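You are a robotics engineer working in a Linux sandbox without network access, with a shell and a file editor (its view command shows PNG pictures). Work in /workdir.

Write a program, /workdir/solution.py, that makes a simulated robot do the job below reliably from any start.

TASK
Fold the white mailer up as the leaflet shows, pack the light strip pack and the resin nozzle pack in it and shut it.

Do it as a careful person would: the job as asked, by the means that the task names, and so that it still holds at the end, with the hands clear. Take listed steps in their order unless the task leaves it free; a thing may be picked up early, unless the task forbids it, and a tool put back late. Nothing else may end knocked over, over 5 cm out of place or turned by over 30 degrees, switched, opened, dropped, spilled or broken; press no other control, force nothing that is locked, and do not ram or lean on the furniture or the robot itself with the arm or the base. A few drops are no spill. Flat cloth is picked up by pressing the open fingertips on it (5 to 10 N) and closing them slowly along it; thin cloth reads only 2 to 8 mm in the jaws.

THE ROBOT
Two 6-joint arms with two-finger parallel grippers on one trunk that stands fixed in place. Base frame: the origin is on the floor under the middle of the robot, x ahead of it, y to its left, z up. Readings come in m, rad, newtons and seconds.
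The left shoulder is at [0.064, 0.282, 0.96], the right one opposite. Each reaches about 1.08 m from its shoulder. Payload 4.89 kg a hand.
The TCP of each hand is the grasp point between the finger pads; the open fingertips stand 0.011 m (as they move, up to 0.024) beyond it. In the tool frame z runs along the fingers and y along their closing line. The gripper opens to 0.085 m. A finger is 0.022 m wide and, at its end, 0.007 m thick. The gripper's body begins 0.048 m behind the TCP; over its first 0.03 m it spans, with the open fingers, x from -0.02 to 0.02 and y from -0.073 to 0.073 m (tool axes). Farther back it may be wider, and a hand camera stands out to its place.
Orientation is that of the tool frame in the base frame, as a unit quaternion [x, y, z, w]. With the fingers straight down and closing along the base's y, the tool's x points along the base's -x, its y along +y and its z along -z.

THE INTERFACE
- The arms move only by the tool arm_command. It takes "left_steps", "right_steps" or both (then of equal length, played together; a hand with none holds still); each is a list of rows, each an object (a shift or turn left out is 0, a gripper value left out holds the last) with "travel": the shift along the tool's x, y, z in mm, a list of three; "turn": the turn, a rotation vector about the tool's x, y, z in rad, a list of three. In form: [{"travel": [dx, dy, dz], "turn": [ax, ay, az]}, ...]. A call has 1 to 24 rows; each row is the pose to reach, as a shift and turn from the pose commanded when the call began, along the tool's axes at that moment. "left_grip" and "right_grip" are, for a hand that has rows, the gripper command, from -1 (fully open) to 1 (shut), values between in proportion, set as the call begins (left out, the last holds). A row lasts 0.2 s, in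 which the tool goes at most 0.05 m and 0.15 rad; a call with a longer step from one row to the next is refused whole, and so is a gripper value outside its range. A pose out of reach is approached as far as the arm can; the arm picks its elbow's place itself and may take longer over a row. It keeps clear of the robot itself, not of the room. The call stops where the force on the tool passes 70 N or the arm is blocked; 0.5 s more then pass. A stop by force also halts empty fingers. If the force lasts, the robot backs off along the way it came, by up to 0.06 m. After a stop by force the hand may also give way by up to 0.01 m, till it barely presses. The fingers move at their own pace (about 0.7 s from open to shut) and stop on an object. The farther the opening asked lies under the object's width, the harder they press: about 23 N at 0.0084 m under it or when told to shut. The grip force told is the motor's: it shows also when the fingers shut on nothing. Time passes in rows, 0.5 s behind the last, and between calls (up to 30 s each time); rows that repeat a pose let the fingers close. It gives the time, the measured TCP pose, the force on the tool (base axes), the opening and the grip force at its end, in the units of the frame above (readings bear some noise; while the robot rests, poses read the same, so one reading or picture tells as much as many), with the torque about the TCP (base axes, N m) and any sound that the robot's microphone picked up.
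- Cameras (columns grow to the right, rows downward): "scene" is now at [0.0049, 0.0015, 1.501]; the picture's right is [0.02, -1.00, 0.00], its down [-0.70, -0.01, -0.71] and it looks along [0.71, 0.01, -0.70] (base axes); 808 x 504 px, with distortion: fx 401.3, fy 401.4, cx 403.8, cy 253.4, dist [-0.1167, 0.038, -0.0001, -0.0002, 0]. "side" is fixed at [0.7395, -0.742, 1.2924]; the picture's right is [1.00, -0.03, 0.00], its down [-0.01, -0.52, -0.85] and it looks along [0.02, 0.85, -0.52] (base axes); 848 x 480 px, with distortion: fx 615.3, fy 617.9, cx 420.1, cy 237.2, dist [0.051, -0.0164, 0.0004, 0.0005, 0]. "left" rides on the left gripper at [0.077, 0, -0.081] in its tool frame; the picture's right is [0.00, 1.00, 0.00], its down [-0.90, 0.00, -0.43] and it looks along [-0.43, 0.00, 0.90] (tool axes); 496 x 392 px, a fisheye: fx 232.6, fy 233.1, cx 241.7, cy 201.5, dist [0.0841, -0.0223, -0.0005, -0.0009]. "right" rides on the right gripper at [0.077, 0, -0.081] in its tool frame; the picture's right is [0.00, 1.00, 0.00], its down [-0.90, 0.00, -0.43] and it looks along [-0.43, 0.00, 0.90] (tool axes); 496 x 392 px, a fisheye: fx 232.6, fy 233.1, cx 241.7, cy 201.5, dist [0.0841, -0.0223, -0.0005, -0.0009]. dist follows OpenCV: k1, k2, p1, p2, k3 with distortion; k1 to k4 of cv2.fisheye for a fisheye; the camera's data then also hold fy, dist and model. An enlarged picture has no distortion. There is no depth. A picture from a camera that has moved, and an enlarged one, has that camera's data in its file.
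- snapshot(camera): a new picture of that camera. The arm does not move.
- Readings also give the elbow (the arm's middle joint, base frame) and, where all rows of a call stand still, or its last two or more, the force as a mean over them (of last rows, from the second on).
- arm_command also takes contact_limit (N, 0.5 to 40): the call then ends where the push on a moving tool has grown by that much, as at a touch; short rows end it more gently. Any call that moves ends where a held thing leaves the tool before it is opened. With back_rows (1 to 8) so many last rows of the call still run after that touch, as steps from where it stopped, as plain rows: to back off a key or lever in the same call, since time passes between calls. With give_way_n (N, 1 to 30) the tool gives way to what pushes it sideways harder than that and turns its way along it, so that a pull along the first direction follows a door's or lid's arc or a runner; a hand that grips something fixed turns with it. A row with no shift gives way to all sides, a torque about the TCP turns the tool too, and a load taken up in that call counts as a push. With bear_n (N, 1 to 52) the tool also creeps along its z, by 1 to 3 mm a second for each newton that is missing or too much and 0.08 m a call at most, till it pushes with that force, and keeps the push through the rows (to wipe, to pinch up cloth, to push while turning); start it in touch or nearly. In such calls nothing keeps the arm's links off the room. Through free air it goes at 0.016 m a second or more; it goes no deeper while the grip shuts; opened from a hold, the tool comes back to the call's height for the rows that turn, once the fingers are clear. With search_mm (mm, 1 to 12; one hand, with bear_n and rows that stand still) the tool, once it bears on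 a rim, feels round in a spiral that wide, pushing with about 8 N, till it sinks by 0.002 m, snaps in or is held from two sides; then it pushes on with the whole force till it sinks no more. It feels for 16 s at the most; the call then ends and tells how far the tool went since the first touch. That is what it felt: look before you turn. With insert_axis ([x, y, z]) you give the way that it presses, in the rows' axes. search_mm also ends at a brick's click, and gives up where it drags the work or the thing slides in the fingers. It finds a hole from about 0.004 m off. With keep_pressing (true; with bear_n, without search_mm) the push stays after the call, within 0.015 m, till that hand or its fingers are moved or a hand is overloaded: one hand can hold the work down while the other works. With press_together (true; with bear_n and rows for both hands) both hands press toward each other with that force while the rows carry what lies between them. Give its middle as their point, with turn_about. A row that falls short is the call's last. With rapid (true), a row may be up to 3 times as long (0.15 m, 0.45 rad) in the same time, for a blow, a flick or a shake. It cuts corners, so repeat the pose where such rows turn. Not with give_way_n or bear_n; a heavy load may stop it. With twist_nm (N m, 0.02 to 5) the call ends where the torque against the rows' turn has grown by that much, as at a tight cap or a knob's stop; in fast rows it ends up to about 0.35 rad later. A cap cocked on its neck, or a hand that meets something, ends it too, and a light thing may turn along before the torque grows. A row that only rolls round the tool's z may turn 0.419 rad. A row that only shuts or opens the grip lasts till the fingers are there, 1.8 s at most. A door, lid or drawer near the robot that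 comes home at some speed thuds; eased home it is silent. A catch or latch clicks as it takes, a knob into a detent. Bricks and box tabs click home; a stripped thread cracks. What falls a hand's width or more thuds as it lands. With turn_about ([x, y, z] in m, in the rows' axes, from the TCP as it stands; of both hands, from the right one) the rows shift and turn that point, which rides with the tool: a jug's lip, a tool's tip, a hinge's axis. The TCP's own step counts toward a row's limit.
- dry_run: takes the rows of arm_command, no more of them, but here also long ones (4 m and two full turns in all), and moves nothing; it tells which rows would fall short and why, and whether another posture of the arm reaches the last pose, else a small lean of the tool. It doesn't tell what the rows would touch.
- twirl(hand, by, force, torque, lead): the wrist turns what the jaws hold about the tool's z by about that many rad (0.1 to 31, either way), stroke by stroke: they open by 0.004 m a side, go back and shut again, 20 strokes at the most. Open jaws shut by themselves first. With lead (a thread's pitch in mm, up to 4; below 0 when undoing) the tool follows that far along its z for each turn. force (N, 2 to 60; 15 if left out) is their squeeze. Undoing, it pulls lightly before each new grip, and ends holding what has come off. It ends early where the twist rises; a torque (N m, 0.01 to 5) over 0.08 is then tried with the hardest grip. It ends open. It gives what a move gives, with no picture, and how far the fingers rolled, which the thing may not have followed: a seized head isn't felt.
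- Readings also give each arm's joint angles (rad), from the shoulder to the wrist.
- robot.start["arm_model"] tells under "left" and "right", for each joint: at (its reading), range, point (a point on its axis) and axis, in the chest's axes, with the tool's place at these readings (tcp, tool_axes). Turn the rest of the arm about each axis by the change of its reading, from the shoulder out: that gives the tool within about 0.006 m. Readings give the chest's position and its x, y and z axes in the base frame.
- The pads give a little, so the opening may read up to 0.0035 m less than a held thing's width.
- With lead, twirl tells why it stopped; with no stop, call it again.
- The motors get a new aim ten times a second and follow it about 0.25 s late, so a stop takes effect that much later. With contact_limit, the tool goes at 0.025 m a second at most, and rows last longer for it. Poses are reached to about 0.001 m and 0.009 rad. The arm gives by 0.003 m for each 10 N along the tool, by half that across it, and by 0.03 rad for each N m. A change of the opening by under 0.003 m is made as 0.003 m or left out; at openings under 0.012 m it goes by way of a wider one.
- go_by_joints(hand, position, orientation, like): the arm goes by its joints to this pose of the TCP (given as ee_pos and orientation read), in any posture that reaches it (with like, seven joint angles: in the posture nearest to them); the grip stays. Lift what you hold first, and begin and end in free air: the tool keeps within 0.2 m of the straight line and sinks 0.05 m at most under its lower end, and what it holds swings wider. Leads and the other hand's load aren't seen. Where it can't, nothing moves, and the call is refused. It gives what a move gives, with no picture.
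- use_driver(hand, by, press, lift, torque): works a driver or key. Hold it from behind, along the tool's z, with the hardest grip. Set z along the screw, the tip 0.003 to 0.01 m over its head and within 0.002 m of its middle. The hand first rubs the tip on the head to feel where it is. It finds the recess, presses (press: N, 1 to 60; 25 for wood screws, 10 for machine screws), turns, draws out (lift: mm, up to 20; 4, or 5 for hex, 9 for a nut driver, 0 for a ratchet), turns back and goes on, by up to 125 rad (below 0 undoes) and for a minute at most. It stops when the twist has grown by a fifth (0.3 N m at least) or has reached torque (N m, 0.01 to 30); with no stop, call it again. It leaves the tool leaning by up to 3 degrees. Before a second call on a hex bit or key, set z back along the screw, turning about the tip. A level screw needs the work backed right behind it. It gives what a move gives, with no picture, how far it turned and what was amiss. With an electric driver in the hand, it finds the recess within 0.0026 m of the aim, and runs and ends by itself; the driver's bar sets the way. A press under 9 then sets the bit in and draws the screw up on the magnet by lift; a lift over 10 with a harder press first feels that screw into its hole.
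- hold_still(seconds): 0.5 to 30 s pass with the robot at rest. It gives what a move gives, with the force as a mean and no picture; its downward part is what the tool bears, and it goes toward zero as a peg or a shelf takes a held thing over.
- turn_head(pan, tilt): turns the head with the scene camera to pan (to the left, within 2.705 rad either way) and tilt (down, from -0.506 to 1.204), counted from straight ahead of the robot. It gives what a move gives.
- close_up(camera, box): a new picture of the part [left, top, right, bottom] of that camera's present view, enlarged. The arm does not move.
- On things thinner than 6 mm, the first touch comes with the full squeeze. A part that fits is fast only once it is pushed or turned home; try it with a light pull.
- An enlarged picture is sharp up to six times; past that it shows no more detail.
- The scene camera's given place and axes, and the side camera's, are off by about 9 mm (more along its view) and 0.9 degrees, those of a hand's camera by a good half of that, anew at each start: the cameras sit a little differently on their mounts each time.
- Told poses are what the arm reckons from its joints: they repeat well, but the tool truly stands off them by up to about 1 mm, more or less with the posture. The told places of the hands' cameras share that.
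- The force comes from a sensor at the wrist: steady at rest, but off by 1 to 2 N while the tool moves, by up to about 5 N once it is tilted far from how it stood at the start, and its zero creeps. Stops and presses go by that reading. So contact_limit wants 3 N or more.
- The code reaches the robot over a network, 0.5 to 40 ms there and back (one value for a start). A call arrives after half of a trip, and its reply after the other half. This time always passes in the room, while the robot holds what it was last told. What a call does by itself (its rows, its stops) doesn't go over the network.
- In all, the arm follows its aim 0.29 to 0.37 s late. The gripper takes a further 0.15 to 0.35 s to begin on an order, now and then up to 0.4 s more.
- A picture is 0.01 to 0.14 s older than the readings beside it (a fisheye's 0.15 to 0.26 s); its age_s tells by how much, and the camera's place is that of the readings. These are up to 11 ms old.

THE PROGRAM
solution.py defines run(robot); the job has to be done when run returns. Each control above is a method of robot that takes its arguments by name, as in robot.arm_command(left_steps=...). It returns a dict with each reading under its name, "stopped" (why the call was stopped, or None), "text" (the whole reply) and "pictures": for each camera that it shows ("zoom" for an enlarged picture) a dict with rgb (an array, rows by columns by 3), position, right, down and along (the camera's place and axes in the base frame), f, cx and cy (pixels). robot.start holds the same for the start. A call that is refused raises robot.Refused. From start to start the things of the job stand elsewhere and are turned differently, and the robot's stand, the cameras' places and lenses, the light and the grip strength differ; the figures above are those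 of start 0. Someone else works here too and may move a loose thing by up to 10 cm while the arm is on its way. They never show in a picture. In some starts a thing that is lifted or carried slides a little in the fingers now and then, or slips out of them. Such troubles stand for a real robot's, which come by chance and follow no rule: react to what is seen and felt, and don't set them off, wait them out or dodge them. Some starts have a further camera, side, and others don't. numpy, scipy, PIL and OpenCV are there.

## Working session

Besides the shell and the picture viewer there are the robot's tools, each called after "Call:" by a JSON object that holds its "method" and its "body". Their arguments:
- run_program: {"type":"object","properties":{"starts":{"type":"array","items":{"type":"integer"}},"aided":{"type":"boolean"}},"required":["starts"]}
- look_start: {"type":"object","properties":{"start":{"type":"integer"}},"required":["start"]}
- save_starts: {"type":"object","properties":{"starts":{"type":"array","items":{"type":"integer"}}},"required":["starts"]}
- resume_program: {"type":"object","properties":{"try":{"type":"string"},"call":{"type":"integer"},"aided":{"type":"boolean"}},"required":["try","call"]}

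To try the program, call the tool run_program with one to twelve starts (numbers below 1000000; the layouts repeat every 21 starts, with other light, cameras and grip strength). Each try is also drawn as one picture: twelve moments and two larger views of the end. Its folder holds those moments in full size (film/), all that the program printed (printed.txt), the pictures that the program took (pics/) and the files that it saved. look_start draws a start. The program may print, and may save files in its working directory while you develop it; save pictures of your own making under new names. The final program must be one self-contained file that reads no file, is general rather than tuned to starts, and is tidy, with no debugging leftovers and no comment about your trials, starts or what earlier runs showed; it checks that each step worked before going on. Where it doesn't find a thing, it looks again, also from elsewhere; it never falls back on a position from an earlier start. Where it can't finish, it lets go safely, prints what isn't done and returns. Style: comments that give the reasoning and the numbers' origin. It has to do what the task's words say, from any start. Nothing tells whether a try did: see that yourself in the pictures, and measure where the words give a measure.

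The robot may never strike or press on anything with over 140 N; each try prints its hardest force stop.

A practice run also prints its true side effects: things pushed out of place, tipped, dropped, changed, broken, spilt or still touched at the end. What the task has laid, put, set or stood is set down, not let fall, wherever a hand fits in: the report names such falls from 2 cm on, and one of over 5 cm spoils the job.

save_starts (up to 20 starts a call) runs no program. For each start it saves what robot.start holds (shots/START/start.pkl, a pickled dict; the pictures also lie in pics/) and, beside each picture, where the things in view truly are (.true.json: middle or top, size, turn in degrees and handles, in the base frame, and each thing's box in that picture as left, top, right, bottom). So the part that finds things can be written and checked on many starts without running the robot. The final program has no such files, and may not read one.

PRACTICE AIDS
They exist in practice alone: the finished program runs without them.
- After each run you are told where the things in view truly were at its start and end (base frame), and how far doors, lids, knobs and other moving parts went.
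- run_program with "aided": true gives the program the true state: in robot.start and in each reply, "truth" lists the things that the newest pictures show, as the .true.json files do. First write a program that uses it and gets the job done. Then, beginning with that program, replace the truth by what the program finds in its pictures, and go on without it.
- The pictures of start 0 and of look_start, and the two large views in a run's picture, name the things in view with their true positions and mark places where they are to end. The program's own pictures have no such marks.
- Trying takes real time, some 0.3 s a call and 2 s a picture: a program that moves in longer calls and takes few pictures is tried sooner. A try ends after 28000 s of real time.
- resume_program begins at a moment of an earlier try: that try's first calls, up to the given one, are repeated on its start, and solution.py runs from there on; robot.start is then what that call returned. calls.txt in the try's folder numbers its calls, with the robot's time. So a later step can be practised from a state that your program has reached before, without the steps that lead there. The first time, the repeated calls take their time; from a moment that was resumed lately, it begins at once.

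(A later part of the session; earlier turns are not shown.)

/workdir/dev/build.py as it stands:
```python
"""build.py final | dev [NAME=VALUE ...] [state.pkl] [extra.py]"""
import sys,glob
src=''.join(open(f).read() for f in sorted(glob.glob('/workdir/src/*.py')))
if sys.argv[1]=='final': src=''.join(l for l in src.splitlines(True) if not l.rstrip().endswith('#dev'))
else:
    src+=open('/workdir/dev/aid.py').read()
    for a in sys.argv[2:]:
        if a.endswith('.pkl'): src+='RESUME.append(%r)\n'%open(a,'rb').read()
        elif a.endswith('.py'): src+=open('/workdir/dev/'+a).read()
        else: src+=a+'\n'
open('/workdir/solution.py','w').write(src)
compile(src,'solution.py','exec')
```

```bash
cd /workdir && for r in 071 072 073 074; do echo "### $r"; head -c 600 runs/${r}_start208/printed.txt; head -2 runs/${r}_start208/calls.txt; n=$(grep -n "^def run" runs/${r}_start208/solution.py | tail -1 | cut -d: -f1); tail -n +$n runs/${r}_start208/solution.py | head -24 | cut -c1-200; done
```

```text
### 071
[614. -60. 730.] -92.0
start (array([30.3, 23.3,  2.8]), array([ 0.7, -4.1, 27.2]), [-0.22, -0.15, -0.2]) (array([-29.2, -38.8,  37.2]), array([ 0.8, -3.6,  1.9]), [0.28, 0.07, 0.02]) 61.199999999999996 None
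{'front': 126.4, 'back': 30.7, 'left front ear': 0.0, 'right wall': 0.6, 'right back ear': 0.1, 'right front ear': 0.0, 'left wall': 0.5, 'right top': 0.0, 'left top': 0.0, 'lid': 0.3, 'left back ear': 0.1, 'right wing': 0.0}
132 (array([30.3, 23.3,  2.8]), array([ 0.4, -4.3, 27.2]), [-0.28, -0.17, -0.19]) (array([-28.6, -37.5,  36.9]), array([ 0.5, -3.3,  2.1]), [0.28, 0.12, 0.01]) 61.1991 3.0 s arm_command
2 3.0 s snapshot
def run(robot):
    p = Proxy(robot); job = Job(p); H = job.hands
    job.box = Frame([612, -50, 730], -90); job.eyes.shot('scene'); true_box(job); print(job.box.origin, job.box.yaw)
    def show(tag):
        print(tag, *[(job.box.local(H.pose(s)[0] + H.pose(s)[1] @ [0, 0, tip_depth(H.opening(s))]).round(1), (job.box.axes.T @ H.force(s)).round(1), np.round(H.read(s, 'ft_torque'), 2).tolist()) for s
    show('start'); print(t_angles(p.T))
    for c in ('right', 'left', 'side'):
        try: p.snapshot(camera=c)
        except Exception as e: print(e)
    def push(angle):
        c, s = cos_sin(angle)
        return touching(np.array([35, -54 - 45 * c, 1.4 + 45 * s]), s * V + c * Z, attitude(out=30, back=np.interp(angle, (30, 130), (-35, -15))))
    H.aim[LEFT] = job.box.pose(push(130), LEFT)
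    for a in range(132, 160, 2):
        try: job.go(LEFT, push(a), step=3, still=1)
        except Trouble as e: print(e); show(a); print(H.reply['text']); break
        show(a)
    job.eyes.zoom(job.box.point([(-150, -110, 0), (150, 110, 120)])); print(t_angles(p.T))
    for c in ('right', 'left'): p.snapshot(camera=c)
### 072
time_s: 154.6
left_ee_pos: [0.5793, -0.0179, 0.7817]
left_orientation: [-0.022, 0.957, -0.26, 0.124]
left_ft_force: [-2.7, -0.6, 3.5]
left_mean force: [-9.83, 1.85, 9.4]
left_ft_torque: [0.21, 0.09, -0.03]
left_grip_width: 0.0
left_grip_force: 34.6
left_joint angles: [0.365, 0.693, 0.0, 1.967, 3.114, 1.19, 0.501]
left_elbow: [0.3112, 0.3159, 1.2871]
right_ee_pos: [0.638, -0.0913, 0.7523]
right_orientation: [0.023, 0.999, -0.001, -0.026]
right_ft_force: [0.7, -0.4, 5.0]
right_mean force: [-6.49, -0.57, 38.78]
right_ft_torque: [-0.05, 0.05, -0.05]
right_grip_width: 0.059
right_grip_force: 1.1
ri1 3.0 s arm_command
2 3.0 s snapshot
def run(robot):
    p = Proxy(robot); job = Job(p); H = job.hands
    print('\n'.join(l[:300] for l in robot.start['text'].split('\n') if not l.startswith('truth')))
    job.box = Frame([612, -50, 730], -90); job.eyes.shot('scene'); true_box(job); print(job.box.origin, job.box.yaw)
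    def show(tag):
        print(tag, *[(job.box.local(H.pose(s)[0] + H.pose(s)[1] @ [0, 0, tip_depth(H.opening(s))]).round(1), (job.box.axes.T @ H.force(s)).round(1), np.round(H.read(s, 'ft_torque'), 2).tolist()) for s
    show('start'); print(t_angles(p.T))
    for c in ('right', 'left'): p.snapshot(camera=c)
### 073
ok 3 ([30.3, 23.8, 2.7], [0.6, -2.1, 26.4]) ([-28.6, -27.7, 28.0], [-1.9, -10.0, 8.1]) 61.2
ok 3 ([30.3, 24.0, 2.9], [0.9, -2.0, 27.6]) ([-28.9, -28.6, 26.2], [-0.1, -9.6, 9.0]) 61.6
ok 3 ([30.3, 24.1, 2.9], [1.2, -1.8, 28.2]) ([-28.7, -28.5, 26.3], [-2.0, -9.6, 7.6]) 61.6
ok 3 ([30.3, 24.2, 2.9], [1.2, -1.7, 28.2]) ([-28.6, -28.6, 26.2], [-0.5, -8.5, 8.5]) 61.6
ok 1 ([30.3, 24.3, 2.9], [1.2, -1.4, 28.2]) ([-28.6, -28.4, 26.3], [-2.3, -9.1, 6.8]) 61.6
ok 1 ([30.3, 24.4, 2.9], [1.2, -1.1, 28.2]) ([-28.4, -28.4, 26.7], [-2.3, -8.6, 7.5]) 61.6
ok 1 ([30.3, 24.5, 2.9], [1.2, -0.9, 28.0]) ([-28.5, 1 3.0 s arm_command
2 3.0 s snapshot
def run(robot):
    p = Proxy(robot); job = Job(p); H = job.hands
    job.box = Frame([614, -60, 730], -92)
    def show(tag):
        print(tag, *[(job.box.local(H.pose(s)[0] + H.pose(s)[1] @ [0, 0, tip_depth(H.opening(s))]).round(1).tolist(), (job.box.axes.T @ H.force(s)).round(1).tolist()) for s in HAND], round(H.opening(R
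    def push(angle):
        c, s = cos_sin(angle)
        return touching(np.array([35, -54 - 45 * c, 1.4 + 45 * s]), s * V + c * Z, attitude(out=30, back=np.interp(angle, (30, 130), (-35, -15))))
    H.aim[LEFT] = job.box.pose(push(130), LEFT)
    for step in STEPS:
        try: job.go(LEFT, *map(push, np.linspace(130, TOP, 4)[1:]), step=step, still=3); show('ok %s' % step)
        except Trouble as e:
            print(step, str(e)[:50]); show('stop'); job.bear(RIGHT, 28, still=8, keep_pressing=True)
        job.go(LEFT, *map(push, np.linspace(TOP, 130, 3)[1:]), step=3, still=1)
### 074
ok 140 ([30.3, 23.3, 2.8], [0.6, -3.8, 27.1]) ([-28.7, -33.5, 32.9], [0.5, -3.6, 3.7]) 61.2
ok 142 ([30.3, 23.4, 2.8], [0.6, -3.5, 26.9]) ([-28.8, -32.8, 31.2], [0.4, -3.1, 6.3]) 61.2
ok 143 ([30.3, 23.5, 2.8], [0.6, -3.3, 26.8]) ([-28.9, -32.3, 30.5], [0.2, -3.9, 6.2]) 61.2
ok 144 ([30.3, 23.6, 2.8], [0.7, -3.2, 26.8]) ([-28.9, -32.2, 30.1], [-0.2, -4.3, 6.5]) 61.2
ok 145 ([30.3, 23.7, 2.8], [0.6, -2.8, 26.7]) ([-29.1, -31.5, 29.2], [-0.7, -5.3, 6.6]) 61.2
ok 146 ([30.3, 23.7, 2.8], [0.7, -2.6, 26.6]) ([-29.0, -31.0, 29.0], [-0.3, -5.2, 7.6]) 61.2
ok 147 ([30.3, 23.8, 2.7], [0.7, -2.3, 26.5])1 3.0 s arm_command
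2 3.0 s snapshot
def run(robot):
    p = Proxy(robot); job = Job(p); H = job.hands
    job.box = Frame([614, -60, 730], -92)
    def show(tag):
        print(tag, *[(job.box.local(H.pose(s)[0] + H.pose(s)[1] @ [0, 0, tip_depth(H.opening(s))]).round(1).tolist(), (job.box.axes.T @ H.force(s)).round(1).tolist()) for s in HAND], round(H.opening(R
    def push(angle):
        c, s = cos_sin(angle)
        return touching(np.array([35, -54 - 45 * c, 1.4 + 45 * s]), s * V + c * Z, attitude(out=30, back=np.interp(angle, (30, 130), (-35, -15))))
    H.aim[LEFT] = job.box.pose(push(130), LEFT)
    for TOP in TOPS:
        try: job.go(LEFT, *map(push, np.linspace(130, TOP, 4)[1:]), step=3, still=8); show('ok %s' % TOP)
        except Trouble as e:
            print(TOP, str(e)[:50]); show('stop'); job.bear(RIGHT, 28, still=8, keep_pressing=True)
        job.go(LEFT, *map(push, np.linspace(TOP, 130, 3)[1:]), step=3, still=1)
```

```bash
cd /workdir && python3 dev/build.py final && cmp solution.py /tmp/sol102.py && echo same
```

```text
same
```

Call:
{"method": "run_program", "body": {"starts": [336,337,338,339,340,341,342,343,344,346,347,356]}}

```text
start 336: the program ran to its end; ended at 1122 s after 491 calls; force stops 0; side effects: none; picture: runs/107_start336/film.png
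truly, at the start (base frame, m): white mailer middle [0.756, 0.07, 0.731], turned -129.0 degrees; light strip pack middle [0.754, -0.207, 0.738], turned -160.0 degrees; white mailer inside top [0.759, 0.067, 0.733], turned -129.0 degrees; resin nozzle pack middle [0.916, -0.22, 0.738], turned -143.0 degrees; white mailer front wall middle [0.691, 0.122, 0.731], turned to 0.0 degrees (shut 90.0, open 0.0); white mailer left front ear middle [0.759, 0.206, 0.731], turned to -0.0 degrees (shut 90.0, open 0.0); white mailer left outer wall middle [0.83, 0.162, 0.731], turned to -0.0 degrees (shut 90.0, open 0.0); white mailer right front ear middle [0.624, 0.036, 0.731], turned to -0.0 degrees (shut 90.0, open 0.0); white mailer left wall top middle [0.85, 0.188, 0.731], turned to 0.0 degrees (shut 90.0, open 0.0); white mailer left inner wall middle [0.87, 0.213, 0.731], turned to 0.0 degrees (shut 90.0, open 0.0); white mailer right outer wall middle [0.683, -0.022, 0.731], turned to -0.0 degrees (shut 90.0, open 0.0); white mailer left back ear middle [0.888, 0.104, 0.731], turned to 0.0 degrees (shut 90.0, open 0.0); white mailer back wall middle [0.821, 0.018, 0.731], turned to -0.0 degrees (shut 90.0, open 0.0); white mailer right wall top middle [0.662, -0.048, 0.731], turned to 0.0 degrees (shut 90.0, open 0.0); white mailer right inner wall middle [0.642, -0.073, 0.731], turned to 0.0 degrees (shut 90.0, open 0.0); white mailer right back ear middle [0.753, -0.066, 0.731], turned to 0.0 degrees (shut 90.0, open 0.0)
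truly, at the end (base frame, m): white mailer middle [0.665, 0.044, 0.731], turned -87.0 degrees; light strip pack middle [0.671, -0.003, 0.741], turned -177.0 degrees; white mailer inside top [0.669, 0.044, 0.733], turned -87.0 degrees; resin nozzle pack middle [0.668, 0.064, 0.741], turned -176.0 degrees; water bottle middle [0.36, -0.7, 0.976], turned -180.0 degrees; blue polish bottle middle [0.67, 0.725, 0.767], turned -90.0 degrees; rinsing glass middle [0.36, -0.84, 0.938], turned -180.0 degrees; white paint jar middle [0.48, -0.71, 0.69], turned -105.0 degrees; paint drawer middle [0.32, -0.757, 0.698], slid to 0.0 (shut 0.0, open 0.33); duster middle [0.836, 0.466, 0.746], its own corners [[0.791, 0.57, 0.733], [0.886, 0.51, 0.733], [0.779, 0.372, 0.733], [0.861, 0.462, 0.747]], 27% lying open
truly, parts that move: white mailer front wall turns from 90 (shut) to 0 (open) degrees: 0 at the start, 0 to 141.8 on the way, 89.4 at the end; white mailer left front ear turns from 90 (shut) to 0 (open) degrees: -0 at the start, -14.6 to 148.6 on the way, 89.5 at the end; white mailer left outer wall turns from 90 (shut) to 0 (open) degrees: -0 at the start, -0 to 91.8 on the way, 89.5 at the end; white mailer right front ear turns from 90 (shut) to 0 (open) degrees: -0 at the start, -14.6 to 142.4 on the way, 89.5 at the end; white mailer left wall top turns from 90 (shut) to 0 (open) degrees: 0 at the start, -0.2 to 89.2 on the way, 87.8 at the end; white mailer left inner wall turns from 90 (shut) to 0 (open) degrees: 0 at the start, 0 to 117.3 on the way, 91.5 at the end; white mailer right outer wall turns from 90 (shut) to 0 (open) degrees: -0 at the start, -0 to 90.4 on the way, 89.5 at the end; white mailer left back ear turns from 90 (shut) to 0 (open) degrees: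 0 at the start, -14.6 to 143.9 on the way, 89.5 at the end
The mailer is folded, packed and shut.

start 337: the program ran to its end; ended at 1074 s after 469 calls; force stops 0; side effects: none; picture: runs/107_start337/film.png
truly, at the start (base frame, m): white mailer middle [0.734, -0.133, 0.731], turned -78.0 degrees; light strip pack middle [0.812, -0.469, 0.738], turned 142.0 degrees; white mailer inside top [0.738, -0.132, 0.733], turned -78.0 degrees; resin nozzle pack middle [0.942, -0.374, 0.738], turned -49.0 degrees; white mailer left front ear middle [0.631, -0.044, 0.731], turned to -0.0 degrees (shut 90.0, open 0.0); white mailer left inner wall middle [0.696, 0.046, 0.731], turned to 0.0 degrees (shut 90.0, open 0.0); white mailer left wall top middle [0.703, 0.015, 0.731], turned to 0.0 degrees (shut 90.0, open 0.0); white mailer left outer wall middle [0.709, -0.018, 0.731], turned to -0.0 degrees (shut 90.0, open 0.0); white mailer front wall middle [0.653, -0.15, 0.731], turned to -0.0 degrees (shut 90.0, open 0.0); white mailer left back ear middle [0.792, -0.009, 0.731], turned to 0.0 degrees (shut 90.0, open 0.0); white mailer right front ear middle [0.677, -0.256, 0.731], turned to -0.0 degrees (shut 90.0, open 0.0); water bottle middle [0.41, -0.85, 0.976], turned -180.0 degrees; white mailer back wall middle [0.816, -0.115, 0.731], turned to -0.0 degrees (shut 90.0, open 0.0); white mailer left lid wing middle [0.876, -0.001, 0.731], turned to 0.0 degrees (shut 90.0, open 0.0)
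truly, at the end (base frame, m): white mailer middle [0.713, -0.105, 0.731], turned -89.0 degrees; light strip pack middle [0.717, -0.151, 0.741], turned -179.0 degrees; white mailer inside top [0.717, -0.104, 0.733], turned -89.0 degrees; resin nozzle pack middle [0.715, -0.085, 0.741], turned 2.0 degrees; water bottle middle [0.41, -0.85, 0.976], turned -180.0 degrees; blue polish bottle middle [0.72, 0.575, 0.767], turned -90.0 degrees; white paint jar middle [0.53, -0.86, 0.69], turned -105.0 degrees; yellow paint jar middle [0.33, -0.86, 0.69], turned -105.0 degrees
truly, parts that move: white mailer left front ear turns from 90 (shut) to 0 (open) degrees: -0 at the start, -19.2 to 147.8 on the way, 89.5 at the end; white mailer left inner wall turns from 90 (shut) to 0 (open) degrees: 0 at the start, 0 to 117.4 on the way, 93.6 at the end; white mailer left wall top turns from 90 (shut) to 0 (open) degrees: 0 at the start, -0.2 to 87.1 on the way, 85.7 at the end; white mailer left outer wall turns from 90 (shut) to 0 (open) degrees: -0 at the start, -0 to 91.8 on the way, 89.5 at the end; white mailer front wall turns from 90 (shut) to 0 (open) degrees: -0 at the start, -0 to 143.2 on the way, 89.4 at the end; white mailer left back ear turns from 90 (shut) to 0 (open) degrees: 0 at the start, -16.4 to 144.4 on the way, 89.5 at the end; white mailer right front ear turns from 90 (shut) to 0 (open) degrees: -0 at the start, -19.2 to 145.7 on the way, 89.5 at the end; white mailer back wall turns from 90 (shut) to 0 (open) degrees: -0 at the start, -0 to 143.5 on the way, 91 at the end
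The mailer is folded, packed and shut.

start 338: the program ran to its end; ended at 1169 s after 505 calls; force stops 1, the hardest at 70 N; side effects: none; picture: runs/107_start338/film.png
truly, at the start (base frame, m): white mailer middle [0.776, -0.029, 0.731], turned -122.0 degrees; light strip pack middle [0.639, -0.374, 0.738], turned -86.0 degrees; white mailer inside top [0.779, -0.031, 0.733], turned -122.0 degrees; resin nozzle pack middle [0.87, -0.323, 0.738], turned 178.0 degrees; white mailer front wall middle [0.706, 0.015, 0.731], turned to 0.0 degrees (shut 90.0, open 0.0); white mailer left front ear middle [0.764, 0.107, 0.731], turned to -0.0 degrees (shut 90.0, open 0.0); white mailer right front ear middle [0.649, -0.078, 0.731], turned to -0.0 degrees (shut 90.0, open 0.0); white mailer left outer wall middle [0.839, 0.071, 0.731], turned to -0.0 degrees (shut 90.0, open 0.0); white mailer right outer wall middle [0.714, -0.129, 0.731], turned to -0.0 degrees (shut 90.0, open 0.0); white mailer left wall top middle [0.856, 0.099, 0.731], turned to 0.0 degrees (shut 90.0, open 0.0); white mailer right wall top middle [0.696, -0.157, 0.731], turned to 0.0 degrees (shut 90.0, open 0.0); white mailer left inner wall middle [0.873, 0.126, 0.731], turned to 0.0 degrees (shut 90.0, open 0.0); white mailer back wall middle [0.847, -0.073, 0.731], turned to -0.0 degrees (shut 90.0, open 0.0); white mailer right inner wall middle [0.679, -0.184, 0.731], turned to 0.0 degrees (shut 90.0, open 0.0); white mailer left back ear middle [0.903, 0.02, 0.731], turned to 0.0 degrees (shut 90.0, open 0.0); white mailer right back ear middle [0.788, -0.165, 0.731], turned to 0.0 degrees (shut 90.0, open 0.0)
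truly, at the end (base frame, m): white mailer middle [0.666, -0.003, 0.731], turned -89.0 degrees; light strip pack middle [0.665, -0.05, 0.741], turned 1.0 degrees; white mailer inside top [0.67, -0.003, 0.733], turned -89.0 degrees; resin nozzle pack middle [0.667, 0.018, 0.741], turned -179.0 degrees; water bottle middle [0.36, -0.75, 0.976], turned 180.0 degrees; blue polish bottle middle [0.67, 0.675, 0.767], turned -90.0 degrees; rinsing glass middle [0.36, -0.89, 0.938], turned 180.0 degrees; paint drawer middle [0.32, -0.807, 0.698], slid to 0.0 (shut 0.0, open 0.33); duster middle [0.836, 0.415, 0.746], its own corners [[0.791, 0.52, 0.733], [0.886, 0.459, 0.733], [0.779, 0.321, 0.733], [0.861, 0.412, 0.747]], 27% lying open
truly, parts that move: white mailer front wall turns from 90 (shut) to 0 (open) degrees: 0 at the start, 0 to 143.7 on the way, 89.4 at the end; white mailer left front ear turns from 90 (shut) to 0 (open) degrees: -0 at the start, -20.5 to 149.5 on the way, 89.5 at the end; white mailer right front ear turns from 90 (shut) to 0 (open) degrees: -0 at the start, -20.5 to 145 on the way, 89.5 at the end; white mailer left outer wall turns from 90 (shut) to 0 (open) degrees: -0 at the start, -0 to 91.7 on the way, 89.5 at the end; white mailer right outer wall turns from 90 (shut) to 0 (open) degrees: -0 at the start, -0 to 90.4 on the way, 89.5 at the end; white mailer left wall top turns from 90 (shut) to 0 (open) degrees: 0 at the start, -0.2 to 88.3 on the way, 86.8 at the end; white mailer right wall top turns from 90 (shut) to 0 (open) degrees: 0 at the start, -0.3 to 99.5 on the way, 92.7 at the end; white mailer left inner wall turns from 90 (shut) to 0 (open) degrees: 0 at the start, 0 to 111.5 on the way, 92.5 at the end
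While trying to fold the front and back walls: a hand was stopped (stopped in row 8 (right hand): the force on the tool passed its limit at 70 N (the readings are from after the stop); the commanded pose is now the measured one).
The mailer is folded, packed and shut.

start 339: the program ran to its end; ended at 1182 s after 517 calls; force stops 1, the hardest at 70 N; side effects: none; picture: runs/107_start339/film.png
truly, at the start (base frame, m): white mailer middle [0.764, -0.078, 0.731], turned -68.0 degrees; light strip pack middle [0.959, -0.217, 0.738], turned -127.0 degrees; white mailer inside top [0.767, -0.076, 0.733], turned -68.0 degrees; resin nozzle pack middle [0.935, -0.358, 0.738], turned 127.0 degrees; white mailer left inner wall middle [0.696, 0.092, 0.731], turned to 0.0 degrees (shut 90.0, open 0.0); white mailer left wall top middle [0.708, 0.062, 0.731], turned to 0.0 degrees (shut 90.0, open 0.0); white mailer left outer wall middle [0.72, 0.032, 0.731], turned to -0.0 degrees (shut 90.0, open 0.0); white mailer left back ear middle [0.8, 0.053, 0.731], turned to 0.0 degrees (shut 90.0, open 0.0); white mailer left front ear middle [0.647, -0.007, 0.731], turned to -0.0 degrees (shut 90.0, open 0.0); water bottle middle [0.41, -0.75, 0.976], turned -180.0 degrees; white mailer left lid wing middle [0.882, 0.075, 0.731], turned to 0.0 degrees (shut 90.0, open 0.0); duster middle [0.886, 0.416, 0.746], its own corners [[0.841, 0.52, 0.733], [0.936, 0.46, 0.733], [0.829, 0.322, 0.733], [0.911, 0.412, 0.747]], 27% lying open; white mailer back wall middle [0.841, -0.047, 0.731], turned to -0.0 degrees (shut 90.0, open 0.0); white mailer front wall middle [0.686, -0.109, 0.731], turned to 0.0 degrees (shut 90.0, open 0.0); white mailer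 right front ear middle [0.727, -0.209, 0.731], turned to -0.0 degrees (shut 90.0, open 0.0); white mailer lid middle [0.917, -0.017, 0.731], turned to -0.0 degrees (shut 90.0, open 0.0)
truly, at the end (base frame, m): white mailer middle [0.714, -0.005, 0.731], turned -89.0 degrees; light strip pack middle [0.715, -0.05, 0.741], turned -180.0 degrees; white mailer inside top [0.718, -0.005, 0.733], turned -89.0 degrees; resin nozzle pack middle [0.715, 0.015, 0.741], turned -179.0 degrees; water bottle middle [0.41, -0.75, 0.976], turned -180.0 degrees; blue polish bottle middle [0.72, 0.675, 0.767], turned -90.0 degrees; rinsing glass middle [0.41, -0.89, 0.938], turned -180.0 degrees; paint drawer middle [0.37, -0.807, 0.698], slid to 0.0 (shut 0.0, open 0.33)
truly, parts that move: white mailer left inner wall turns from 90 (shut) to 0 (open) degrees: 0 at the start, 0 to 113.1 on the way, 91.4 at the end; white mailer left wall top turns from 90 (shut) to 0 (open) degrees: 0 at the start, -0.2 to 89.4 on the way, 87.9 at the end; white mailer left outer wall turns from 90 (shut) to 0 (open) degrees: -0 at the start, -0 to 91.6 on the way, 89.5 at the end; white mailer left back ear turns from 90 (shut) to 0 (open) degrees: 0 at the start, -15.9 to 145.2 on the way, 89.5 at the end; white mailer left front ear turns from 90 (shut) to 0 (open) degrees: -0 at the start, -18.5 to 149.2 on the way, 89.5 at the end; white mailer left lid wing turns from 90 (shut) to 0 (open) degrees: 0 at the start, 0 to 153.5 on the way, 91.7 at the end; white mailer back wall turns from 90 (shut) to 0 (open) degrees: -0 at the start, -0 to 143.4 on the way, 91 at the end; white mailer front wall turns from 90 (shut) to 0 (open) degrees: 0 at the start, 0 to 142.9 on the way, 89.4 at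 the end
While trying to fold the front and back walls: a hand was stopped (stopped in row 8 (right hand): the force on the tool passed its limit at 70 N (the readings are from after the stop); the commanded pose is now the measured one).
The mailer is folded, packed and shut.

start 340: the program ran to its end; ended at 1108 s after 484 calls; force stops 0; side effects: none; picture: runs/107_start340/film.png
truly, at the start (base frame, m): white mailer middle [0.755, -0.037, 0.731], turned -114.0 degrees; light strip pack middle [0.83, -0.289, 0.738], turned -50.0 degrees; white mailer inside top [0.759, -0.039, 0.733], turned -114.0 degrees; resin nozzle pack middle [0.96, -0.273, 0.738], turned 54.0 degrees; white mailer left front ear middle [0.725, 0.095, 0.731], turned to -0.0 degrees (shut 90.0, open 0.0); white mailer left inner wall middle [0.831, 0.129, 0.731], turned to 0.0 degrees (shut 90.0, open 0.0); white mailer left wall top middle [0.818, 0.1, 0.731], turned to 0.0 degrees (shut 90.0, open 0.0); white mailer left outer wall middle [0.804, 0.07, 0.731], turned to -0.0 degrees (shut 90.0, open 0.0); white mailer front wall middle [0.68, -0.003, 0.731], turned to 0.0 degrees (shut 90.0, open 0.0); white mailer left back ear middle [0.875, 0.027, 0.731], turned to 0.0 degrees (shut 90.0, open 0.0); duster middle [0.836, 0.466, 0.746], its own corners [[0.791, 0.57, 0.733], [0.886, 0.51, 0.733], [0.779, 0.372, 0.733], [0.861, 0.462, 0.747]], 27% lying open; white mailer right inner wall middle [0.679, -0.204, 0.731], turned to 0.0 degrees (shut 90.0, open 0.0); white mailer right wall top middle [0.693, -0.175, 0.731], turned to 0.0 degrees (shut 90.0, open 0.0); water bottle middle [0.36, -0.7, 0.976], turned -180.0 degrees; white mailer back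 wall middle [0.831, -0.072, 0.731], turned to -0.0 degrees (shut 90.0, open 0.0); white mailer right outer wall middle [0.706, -0.145, 0.731], turned to -0.0 degrees (shut 90.0, open 0.0)
truly, at the end (base frame, m): white mailer middle [0.665, 0.045, 0.731], turned -89.0 degrees; light strip pack middle [0.668, -0.001, 0.741], turned 0.0 degrees; white mailer inside top [0.669, 0.046, 0.733], turned -89.0 degrees; resin nozzle pack middle [0.665, 0.064, 0.741], turned 1.0 degrees; water bottle middle [0.36, -0.7, 0.976], turned -180.0 degrees; rinsing glass middle [0.36, -0.84, 0.938], turned -180.0 degrees; white paint jar middle [0.48, -0.71, 0.69], turned -105.0 degrees; blue polish bottle middle [0.67, 0.725, 0.767], turned -90.0 degrees; paint drawer middle [0.32, -0.757, 0.698], slid to 0.0 (shut 0.0, open 0.33); duster middle [0.836, 0.466, 0.746], its own corners [[0.791, 0.57, 0.733], [0.886, 0.51, 0.733], [0.779, 0.372, 0.733], [0.861, 0.462, 0.747]], 27% lying open
truly, parts that move: white mailer left front ear turns from 90 (shut) to 0 (open) degrees: -0 at the start, -20.8 to 145.7 on the way, 89.5 at the end; white mailer left inner wall turns from 90 (shut) to 0 (open) degrees: 0 at the start, 0 to 115.7 on the way, 91.1 at the end; white mailer left wall top turns from 90 (shut) to 0 (open) degrees: 0 at the start, -0.2 to 89.6 on the way, 88.2 at the end; white mailer left outer wall turns from 90 (shut) to 0 (open) degrees: -0 at the start, -0 to 91.2 on the way, 89.5 at the end; white mailer front wall turns from 90 (shut) to 0 (open) degrees: 0 at the start, 0 to 143.8 on the way, 89.4 at the end; white mailer left back ear turns from 90 (shut) to 0 (open) degrees: 0 at the start, -14.5 to 145.8 on the way, 89.5 at the end; white mailer right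 inner wall turns from 90 (shut) to 0 (open) degrees: 0 at the start, 0 to 108.3 on the way, 89.3 at the end; white mailer right wall top turns from 90 (shut) to 0 (open) degrees: 0 at the start, -0.1 to 99.4 on the way, 90 at the end
The mailer is folded, packed and shut.

start 341: the program ran to its end; ended at 1013 s after 496 calls; force stops 0; side effects: none; picture: runs/107_start341/film.png
truly, at the start (base frame, m): white mailer middle [0.755, 0.022, 0.731], turned -101.0 degrees; light strip pack middle [0.656, -0.266, 0.738], turned 21.0 degrees; white mailer inside top [0.759, 0.021, 0.733], turned -101.0 degrees; resin nozzle pack middle [0.849, -0.306, 0.738], turned -70.0 degrees; white mailer left front ear middle [0.694, 0.143, 0.731], turned to -0.0 degrees (shut 90.0, open 0.0); white mailer front wall middle [0.673, 0.037, 0.731], turned to 0.0 degrees (shut 90.0, open 0.0); white mailer left outer wall middle [0.776, 0.138, 0.731], turned to -0.0 degrees (shut 90.0, open 0.0); white mailer left wall top middle [0.782, 0.17, 0.731], turned to 0.0 degrees (shut 90.0, open 0.0); white mailer left inner wall middle [0.788, 0.202, 0.731], turned to 0.0 degrees (shut 90.0, open 0.0); white mailer left back ear middle [0.856, 0.114, 0.731], turned to 0.0 degrees (shut 90.0, open 0.0); white mailer right front ear middle [0.654, -0.07, 0.731], turned to -0.0 degrees (shut 90.0, open 0.0); white mailer back wall middle [0.837, 0.006, 0.731], turned to -0.0 degrees (shut 90.0, open 0.0); white mailer right outer wall middle [0.733, -0.094, 0.731], turned to -0.0 degrees (shut 90.0, open 0.0); white mailer right wall top middle [0.727, -0.127, 0.731], turned to 0.0 degrees (shut 90.0, open 0.0); white mailer left lid wing middle [0.936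, 0.088, 0.731], turned to 0.0 degrees (shut 90.0, open 0.0); white mailer right back ear middle [0.816, -0.1, 0.731], turned to 0.0 degrees (shut 90.0, open 0.0)
truly, at the end (base frame, m): white mailer middle [0.652, 0.043, 0.731], turned -90.0 degrees; light strip pack middle [0.653, -0.004, 0.741], turned 0.0 degrees; white mailer inside top [0.656, 0.043, 0.733], turned -90.0 degrees; resin nozzle pack middle [0.849, -0.306, 0.738], turned -70.0 degrees; water bottle middle [0.36, -0.7, 0.976], turned 180.0 degrees; rinsing glass middle [0.36, -0.84, 0.938], turned 180.0 degrees; blue polish bottle middle [0.67, 0.725, 0.767], turned -90.0 degrees; white paint jar middle [0.48, -0.71, 0.69], turned -105.0 degrees; blue paint jar cap middle [0.38, -0.73, 0.707], turned -105.0 degrees; paint drawer middle [0.32, -0.757, 0.698], slid to 0.0 (shut 0.0, open 0.33); duster middle [0.836, 0.465, 0.746], its own corners [[0.791, 0.57, 0.733], [0.886, 0.509, 0.733], [0.779, 0.371, 0.733], [0.861, 0.462, 0.747]], 27% lying open
truly, parts that move: white mailer left front ear turns from 90 (shut) to 0 (open) degrees: -0 at the start, -17.9 to 148.2 on the way, 89.5 at the end; white mailer front wall turns from 90 (shut) to 0 (open) degrees: 0 at the start, 0 to 142.7 on the way, 89.4 at the end; white mailer left outer wall turns from 90 (shut) to 0 (open) degrees: -0 at the start, -0 to 91.6 on the way, 89.5 at the end; white mailer left wall top turns from 90 (shut) to 0 (open) degrees: 0 at the start, -0.2 to 88.8 on the way, 87.5 at the end; white mailer left inner wall turns from 90 (shut) to 0 (open) degrees: 0 at the start, 0 to 119.3 on the way, 91.8 at the end; white mailer left back ear turns from 90 (shut) to 0 (open) degrees: 0 at the start, -12.7 to 146.5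 on the way, 89.5 at the end; white mailer right front ear turns from 90 (shut) to 0 (open) degrees: -0 at the start, -17.9 to 145.9 on the way, 89.5 at the end; white mailer back wall turns from 90 (shut) to 0 (open) degrees: -0 at the start, -0 to 142.2 on the way, 89.3 at the end
While trying to lay the blank at the table's edge: the cameras do not agree on the blank's place.
While trying to lay the blank at the table's edge: the cameras do not agree on the blank's place.
While trying to lay the blank at the table's edge: the cameras do not agree on the blank's place.
While trying to pack the resin nozzle pack: the resin nozzle pack is not where it was.
While trying to pack the resin nozzle pack: the resin nozzle pack is not where it was.
While trying to pack the resin nozzle pack: the resin nozzle pack is not where it was.
While trying to pack the resin nozzle pack: the resin nozzle pack is not where it was.
Not done: pack the resin nozzle pack; fold the lid's right wing; fold the lid's left wing; shut the lid

start 342: the program ran to its end; ended at 1043 s after 464 calls; force stops 0; side effects: none; picture: runs/107_start342/film.png
truly, at the start (base frame, m): white mailer middle [0.749, -0.057, 0.731], turned -85.0 degrees; light strip pack middle [0.735, -0.316, 0.738], turned -42.0 degrees; white mailer inside top [0.753, -0.056, 0.733], turned -85.0 degrees; resin nozzle pack middle [0.893, -0.248, 0.738], turned -79.0 degrees; white mailer left front ear middle [0.657, 0.044, 0.731], turned to -0.0 degrees (shut 90.0, open 0.0); white mailer left inner wall middle [0.731, 0.126, 0.731], turned to 0.0 degrees (shut 90.0, open 0.0); white mailer left wall top middle [0.735, 0.094, 0.731], turned to 0.0 degrees (shut 90.0, open 0.0); white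 mailer left outer wall middle [0.738, 0.061, 0.731], turned to -0.0 degrees (shut 90.0, open 0.0); water bottle middle [0.36, -0.7, 0.976], turned -180.0 degrees; white mailer front wall middle [0.666, -0.064, 0.731], turned to 0.0 degrees (shut 90.0, open 0.0); white mailer left back ear middle [0.82, 0.059, 0.731], turned to 0.0 degrees (shut 90.0, open 0.0); white mailer right front ear middle [0.677, -0.173, 0.731], turned to -0.0 degrees (shut 90.0, open 0.0); white mailer back wall middle [0.832, -0.049, 0.731], turned to -0.0 degrees (shut 90.0, open 0.0); white mailer right inner wall middle [0.766, -0.239, 0.731], turned to 0.0 degrees (shut 90.0, open 0.0); white mailer right outer wall middle [0.76, -0.174, 0.731], turned to -0.0 degrees (shut 90.0, open 0.0); white mailer right wall top middle [0.763, -0.207, 0.731], turned to 0.0 degrees (shut 90.0, open 0.0)
truly, at the end (base frame, m): white mailer middle [0.665, 0.046, 0.731], turned -88.0 degrees; light strip pack middle [0.668, 0.0, 0.741], turned 1.0 degrees; white mailer inside top [0.669, 0.046, 0.733], turned -88.0 degrees; resin nozzle pack middle [0.668, 0.067, 0.741], turned -178.0 degrees; water bottle middle [0.36, -0.7, 0.976], turned -180.0 degrees; blue polish bottle middle [0.67, 0.725, 0.767], turned -90.0 degrees; rinsing glass middle [0.36, -0.84, 0.938], turned -180.0 degrees; white paint jar middle [0.48, -0.71, 0.69], turned -105.0 degrees; paint drawer middle [0.32, -0.757, 0.698], slid to 0.0 (shut 0.0, open 0.33); duster middle [0.836, 0.466, 0.746], its own corners [[0.791, 0.57, 0.733], [0.886, 0.51, 0.733], [0.779, 0.372, 0.733], [0.861, 0.462, 0.747]], 27% lying open
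truly, parts that move: white mailer left front ear turns from 90 (shut) to 0 (open) degrees: -0 at the start, -19.2 to 146.3 on the way, 89.5 at the end; white mailer left inner wall turns from 90 (shut) to 0 (open) degrees: 0 at the start, 0 to 121.5 on the way, 87.5 at the end; white mailer left wall top turns from 90 (shut) to 0 (open) degrees: 0 at the start, -0.2 to 93.2 on the way, 91.8 at the end; white mailer left outer wall turns from 90 (shut) to 0 (open) degrees: -0 at the start, -0 to 91.9 on the way, 89.5 at the end; white mailer front wall turns from 90 (shut) to 0 (open) degrees: 0 at the start, 0 to 143.2 on the way, 89.4 at the end; white mailer left back ear turns from 90 (shut) to 0 (open) degrees: 0 at the start, -13.8 to 145.6 on the way, 89.5 at the end; white mailer right front ear turns from 90 (shut) to 0 (open) degrees: -0 at the start, -19.2 to 145.7 on the way, 89.5 at the end; white mailer back wall turns from 90 (shut) to 0 (open) degrees: -0 at the start, -0 to 142.7 on the way, 91 at the end
The mailer is folded, packed and shut.

start 343: the program ran to its end; ended at 1282 s after 559 calls; force stops 0; side effects: none; picture: runs/107_start343/film.png
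truly, at the start (base frame, m): white mailer middle [0.8, -0.012, 0.731], turned 42.0 degrees; light strip pack middle [0.81, -0.276, 0.738], turned 71.0 degrees; white mailer inside top [0.798, -0.009, 0.733], turned 42.0 degrees; resin nozzle pack middle [0.986, -0.298, 0.738], turned 64.0 degrees; white mailer tuck flap middle [0.637, 0.168, 0.731], turned to -0.0 degrees (shut 90.0, open 0.0); white mailer left lid wing middle [0.616, 0.045, 0.731], turned to 0.0 degrees (shut 90.0, open 0.0); white mailer lid middle [0.689, 0.11, 0.731], turned to -0.0 degrees (shut 90.0, open 0.0); white mailer left back ear middle [0.665, -0.024, 0.731], turned to 0.0 degrees (shut 90.0, open 0.0); white mailer back wall middle [0.744, 0.05, 0.731], turned to -0.0 degrees (shut 90.0, open 0.0); white mailer right lid wing middle [0.762, 0.177, 0.731], turned to 0.0 degrees (shut 90.0, open 0.0); white mailer left inner wall middle [0.664, -0.135, 0.731], turned to 0.0 degrees (shut 90.0, open 0.0); white mailer left outer wall middle [0.713, -0.091, 0.731], turned to -0.0 degrees (shut 90.0, open 0.0); white mailer left wall top middle [0.688, -0.113, 0.731], turned to 0.0 degrees (shut 90.0, open 0.0); white mailer right back ear middle [0.826, 0.121, 0.731], turned to 0.0 degrees (shut 90.0, open 0.0); white mailer left front ear middle [0.775, -0.146, 0.731], turned to -0.0 degrees (shut 90.0, open 0.0); water bottle cap middle [0.36, -0.7, 1.051], turned 180.0 degrees
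truly, at the end (base frame, m): white mailer middle [0.665, 0.045, 0.731], turned -87.0 degrees; light strip pack middle [0.67, -0.002, 0.741], turned 2.0 degrees; white mailer inside top [0.669, 0.045, 0.733], turned -87.0 degrees; resin nozzle pack middle [0.664, 0.065, 0.741], turned 4.0 degrees; water bottle middle [0.36, -0.7, 0.976], turned 180.0 degrees; water bottle cap middle [0.36, -0.7, 1.051], turned 180.0 degrees; rinsing glass middle [0.36, -0.84, 0.938], turned 180.0 degrees; blue polish bottle middle [0.67, 0.725, 0.767], turned -90.0 degrees; white paint jar middle [0.48, -0.71, 0.69], turned -105.0 degrees; paint drawer middle [0.32, -0.757, 0.698], slid to 0.0 (shut 0.0, open 0.33); duster middle [0.836, 0.465, 0.746], its own corners [[0.791, 0.57, 0.733], [0.886, 0.509, 0.733], [0.779, 0.371, 0.733], [0.861, 0.462, 0.747]], 27% lying open
truly, parts that move: white mailer tuck flap turns from 90 (shut) to 0 (open) degrees: -0 at the start, -0 to 113.5 on the way, 88 at the end; white mailer left lid wing turns from 90 (shut) to 0 (open) degrees: 0 at the start, 0 to 150.4 on the way, 89.7 at the end; white mailer lid turns from 90 (shut) to 0 (open) degrees: -0 at the start, -25.8 to 91.5 on the way, 91.5 at the end; white mailer left back ear turns from 90 (shut) to 0 (open) degrees: 0 at the start, -14.9 to 145.9 on the way, 89.5 at the end; white mailer back wall turns from 90 (shut) to 0 (open) degrees: -0 at the start, -0 to 143.3 on the way, 91 at the end; white mailer right lid wing turns from 90 (shut) to 0 (open) degrees: 0 at the start, 0 to 156.7 on the way, 93.1 at the end; white mailer left inner wall turns from 90 (shut) to 0 (open) degrees: 0 at the start, 0 to 112.2 on the way, 92.3 at the end; white mailer left outer wall turns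 from 90 (shut) to 0 (open) degrees: -0 at the start, -0 to 91.6 on the way, 89.5 at the end
While trying to pack the resin nozzle pack: a hand was stopped (stopped in row 10 (right hand): the held thing left the tool; the commanded pose is now the measured one).
While trying to pack the resin nozzle pack: the resin nozzle pack is not where it was.
The mailer is folded, packed and shut.

start 344: the program ran to its end; ended at 1176 s after 512 calls; force stops 0; side effects: none; picture: runs/107_start344/film.png
truly, at the start (base frame, m): white mailer middle [0.821, 0.107, 0.732], turned 67.0 degrees; light strip pack middle [0.869, -0.229, 0.738], turned 62.0 degrees; white mailer inside top [0.817, 0.109, 0.734], turned 67.0 degrees; resin nozzle pack middle [0.707, -0.334, 0.738], turned -102.0 degrees; white mailer tuck flap middle [0.596, 0.202, 0.733], turned to -0.0 degrees (shut 90.0, open 0.0); white mailer lid middle [0.668, 0.172, 0.733], turned to 0.0 degrees (shut 90.0, open 0.0); white mailer left lid wing middle [0.629, 0.081, 0.732], turned to -0.0 degrees (shut 90.0, open 0.0); white mailer right lid wing middle [0.706, 0.263, 0.733], turned to 0.0 degrees (shut 90.0, open 0.0); white mailer back wall middle [0.743, 0.14, 0.733], turned to 0.0 degrees (shut 90.0, open 0.0); white mailer left back ear middle [0.703, 0.039, 0.732], turned to 0.0 degrees (shut 90.0, open 0.0); white mailer left inner wall middle [0.749, -0.061, 0.732], turned to 0.0 degrees (shut 90.0, open 0.0); white mailer right back ear middle [0.787, 0.239, 0.733], turned to -0.0 degrees (shut 90.0, open 0.0); white mailer left wall top middle [0.762, -0.032, 0.732], turned to 0.0 degrees (shut 90.0, open 0.0); white mailer left outer wall middle [0.775, -0.001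, 0.732], turned to 0.2 degrees (shut 90.0, open 0.0)
truly, at the end (base frame, m): white mailer middle [0.669, 0.043, 0.731], turned -88.0 degrees; light strip pack middle [0.671, -0.003, 0.741], turned 1.0 degrees; white mailer inside top [0.673, 0.043, 0.733], turned -88.0 degrees; resin nozzle pack middle [0.672, 0.064, 0.741], turned -178.0 degrees; water bottle middle [0.36, -0.7, 0.976], turned 180.0 degrees; rinsing glass middle [0.36, -0.84, 0.938], turned 180.0 degrees; blue polish bottle middle [0.67, 0.725, 0.767], turned -90.0 degrees; white paint jar middle [0.48, -0.71, 0.69], turned -105.0 degrees; paint drawer middle [0.32, -0.757, 0.698], slid to 0.0 (shut 0.0, open 0.33); duster middle [0.836, 0.465, 0.746], its own corners [[0.791, 0.57, 0.733], [0.886, 0.509, 0.733], [0.779, 0.371, 0.733], [0.861, 0.462, 0.747]], 27% lying open
truly, parts that move: white mailer tuck flap turns from 90 (shut) to 0 (open) degrees: -0 at the start, -0 to 114.6 on the way, 88 at the end; white mailer lid turns from 90 (shut) to 0 (open) degrees: 0 at the start, -25.7 to 91.5 on the way, 91.5 at the end; white mailer left lid wing turns from 90 (shut) to 0 (open) degrees: -0 at the start, -0 to 154.5 on the way, 92.2 at the end; white mailer right lid wing turns from 90 (shut) to 0 (open) degrees: 0 at the start, 0 to 154.1 on the way, 91.9 at the end; white mailer back wall turns from 90 (shut) to 0 (open) degrees: 0 at the start, 0 to 143.7 on the way, 91 at the end; white mailer left back ear turns from 90 (shut) to 0 (open) degrees: 0 at the start, -16.8 to 149.1 on the way, 89.5 at the end; white mailer left inner wall turns from 90 (shut) to 0 (open) degrees: 0 at the start, 0 to 113.6 on the way, 91.4 at the end; white mailer right back ear turns from 90 (shut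) to 0 (open) degrees: -0 at the start, -16.8 to 147.2 on the way, 89.5 at the end
The mailer is folded, packed and shut.

start 346: the program ran to its end; ended at 1084 s after 480 calls; force stops 0; side effects: none; picture: runs/107_start346/film.png
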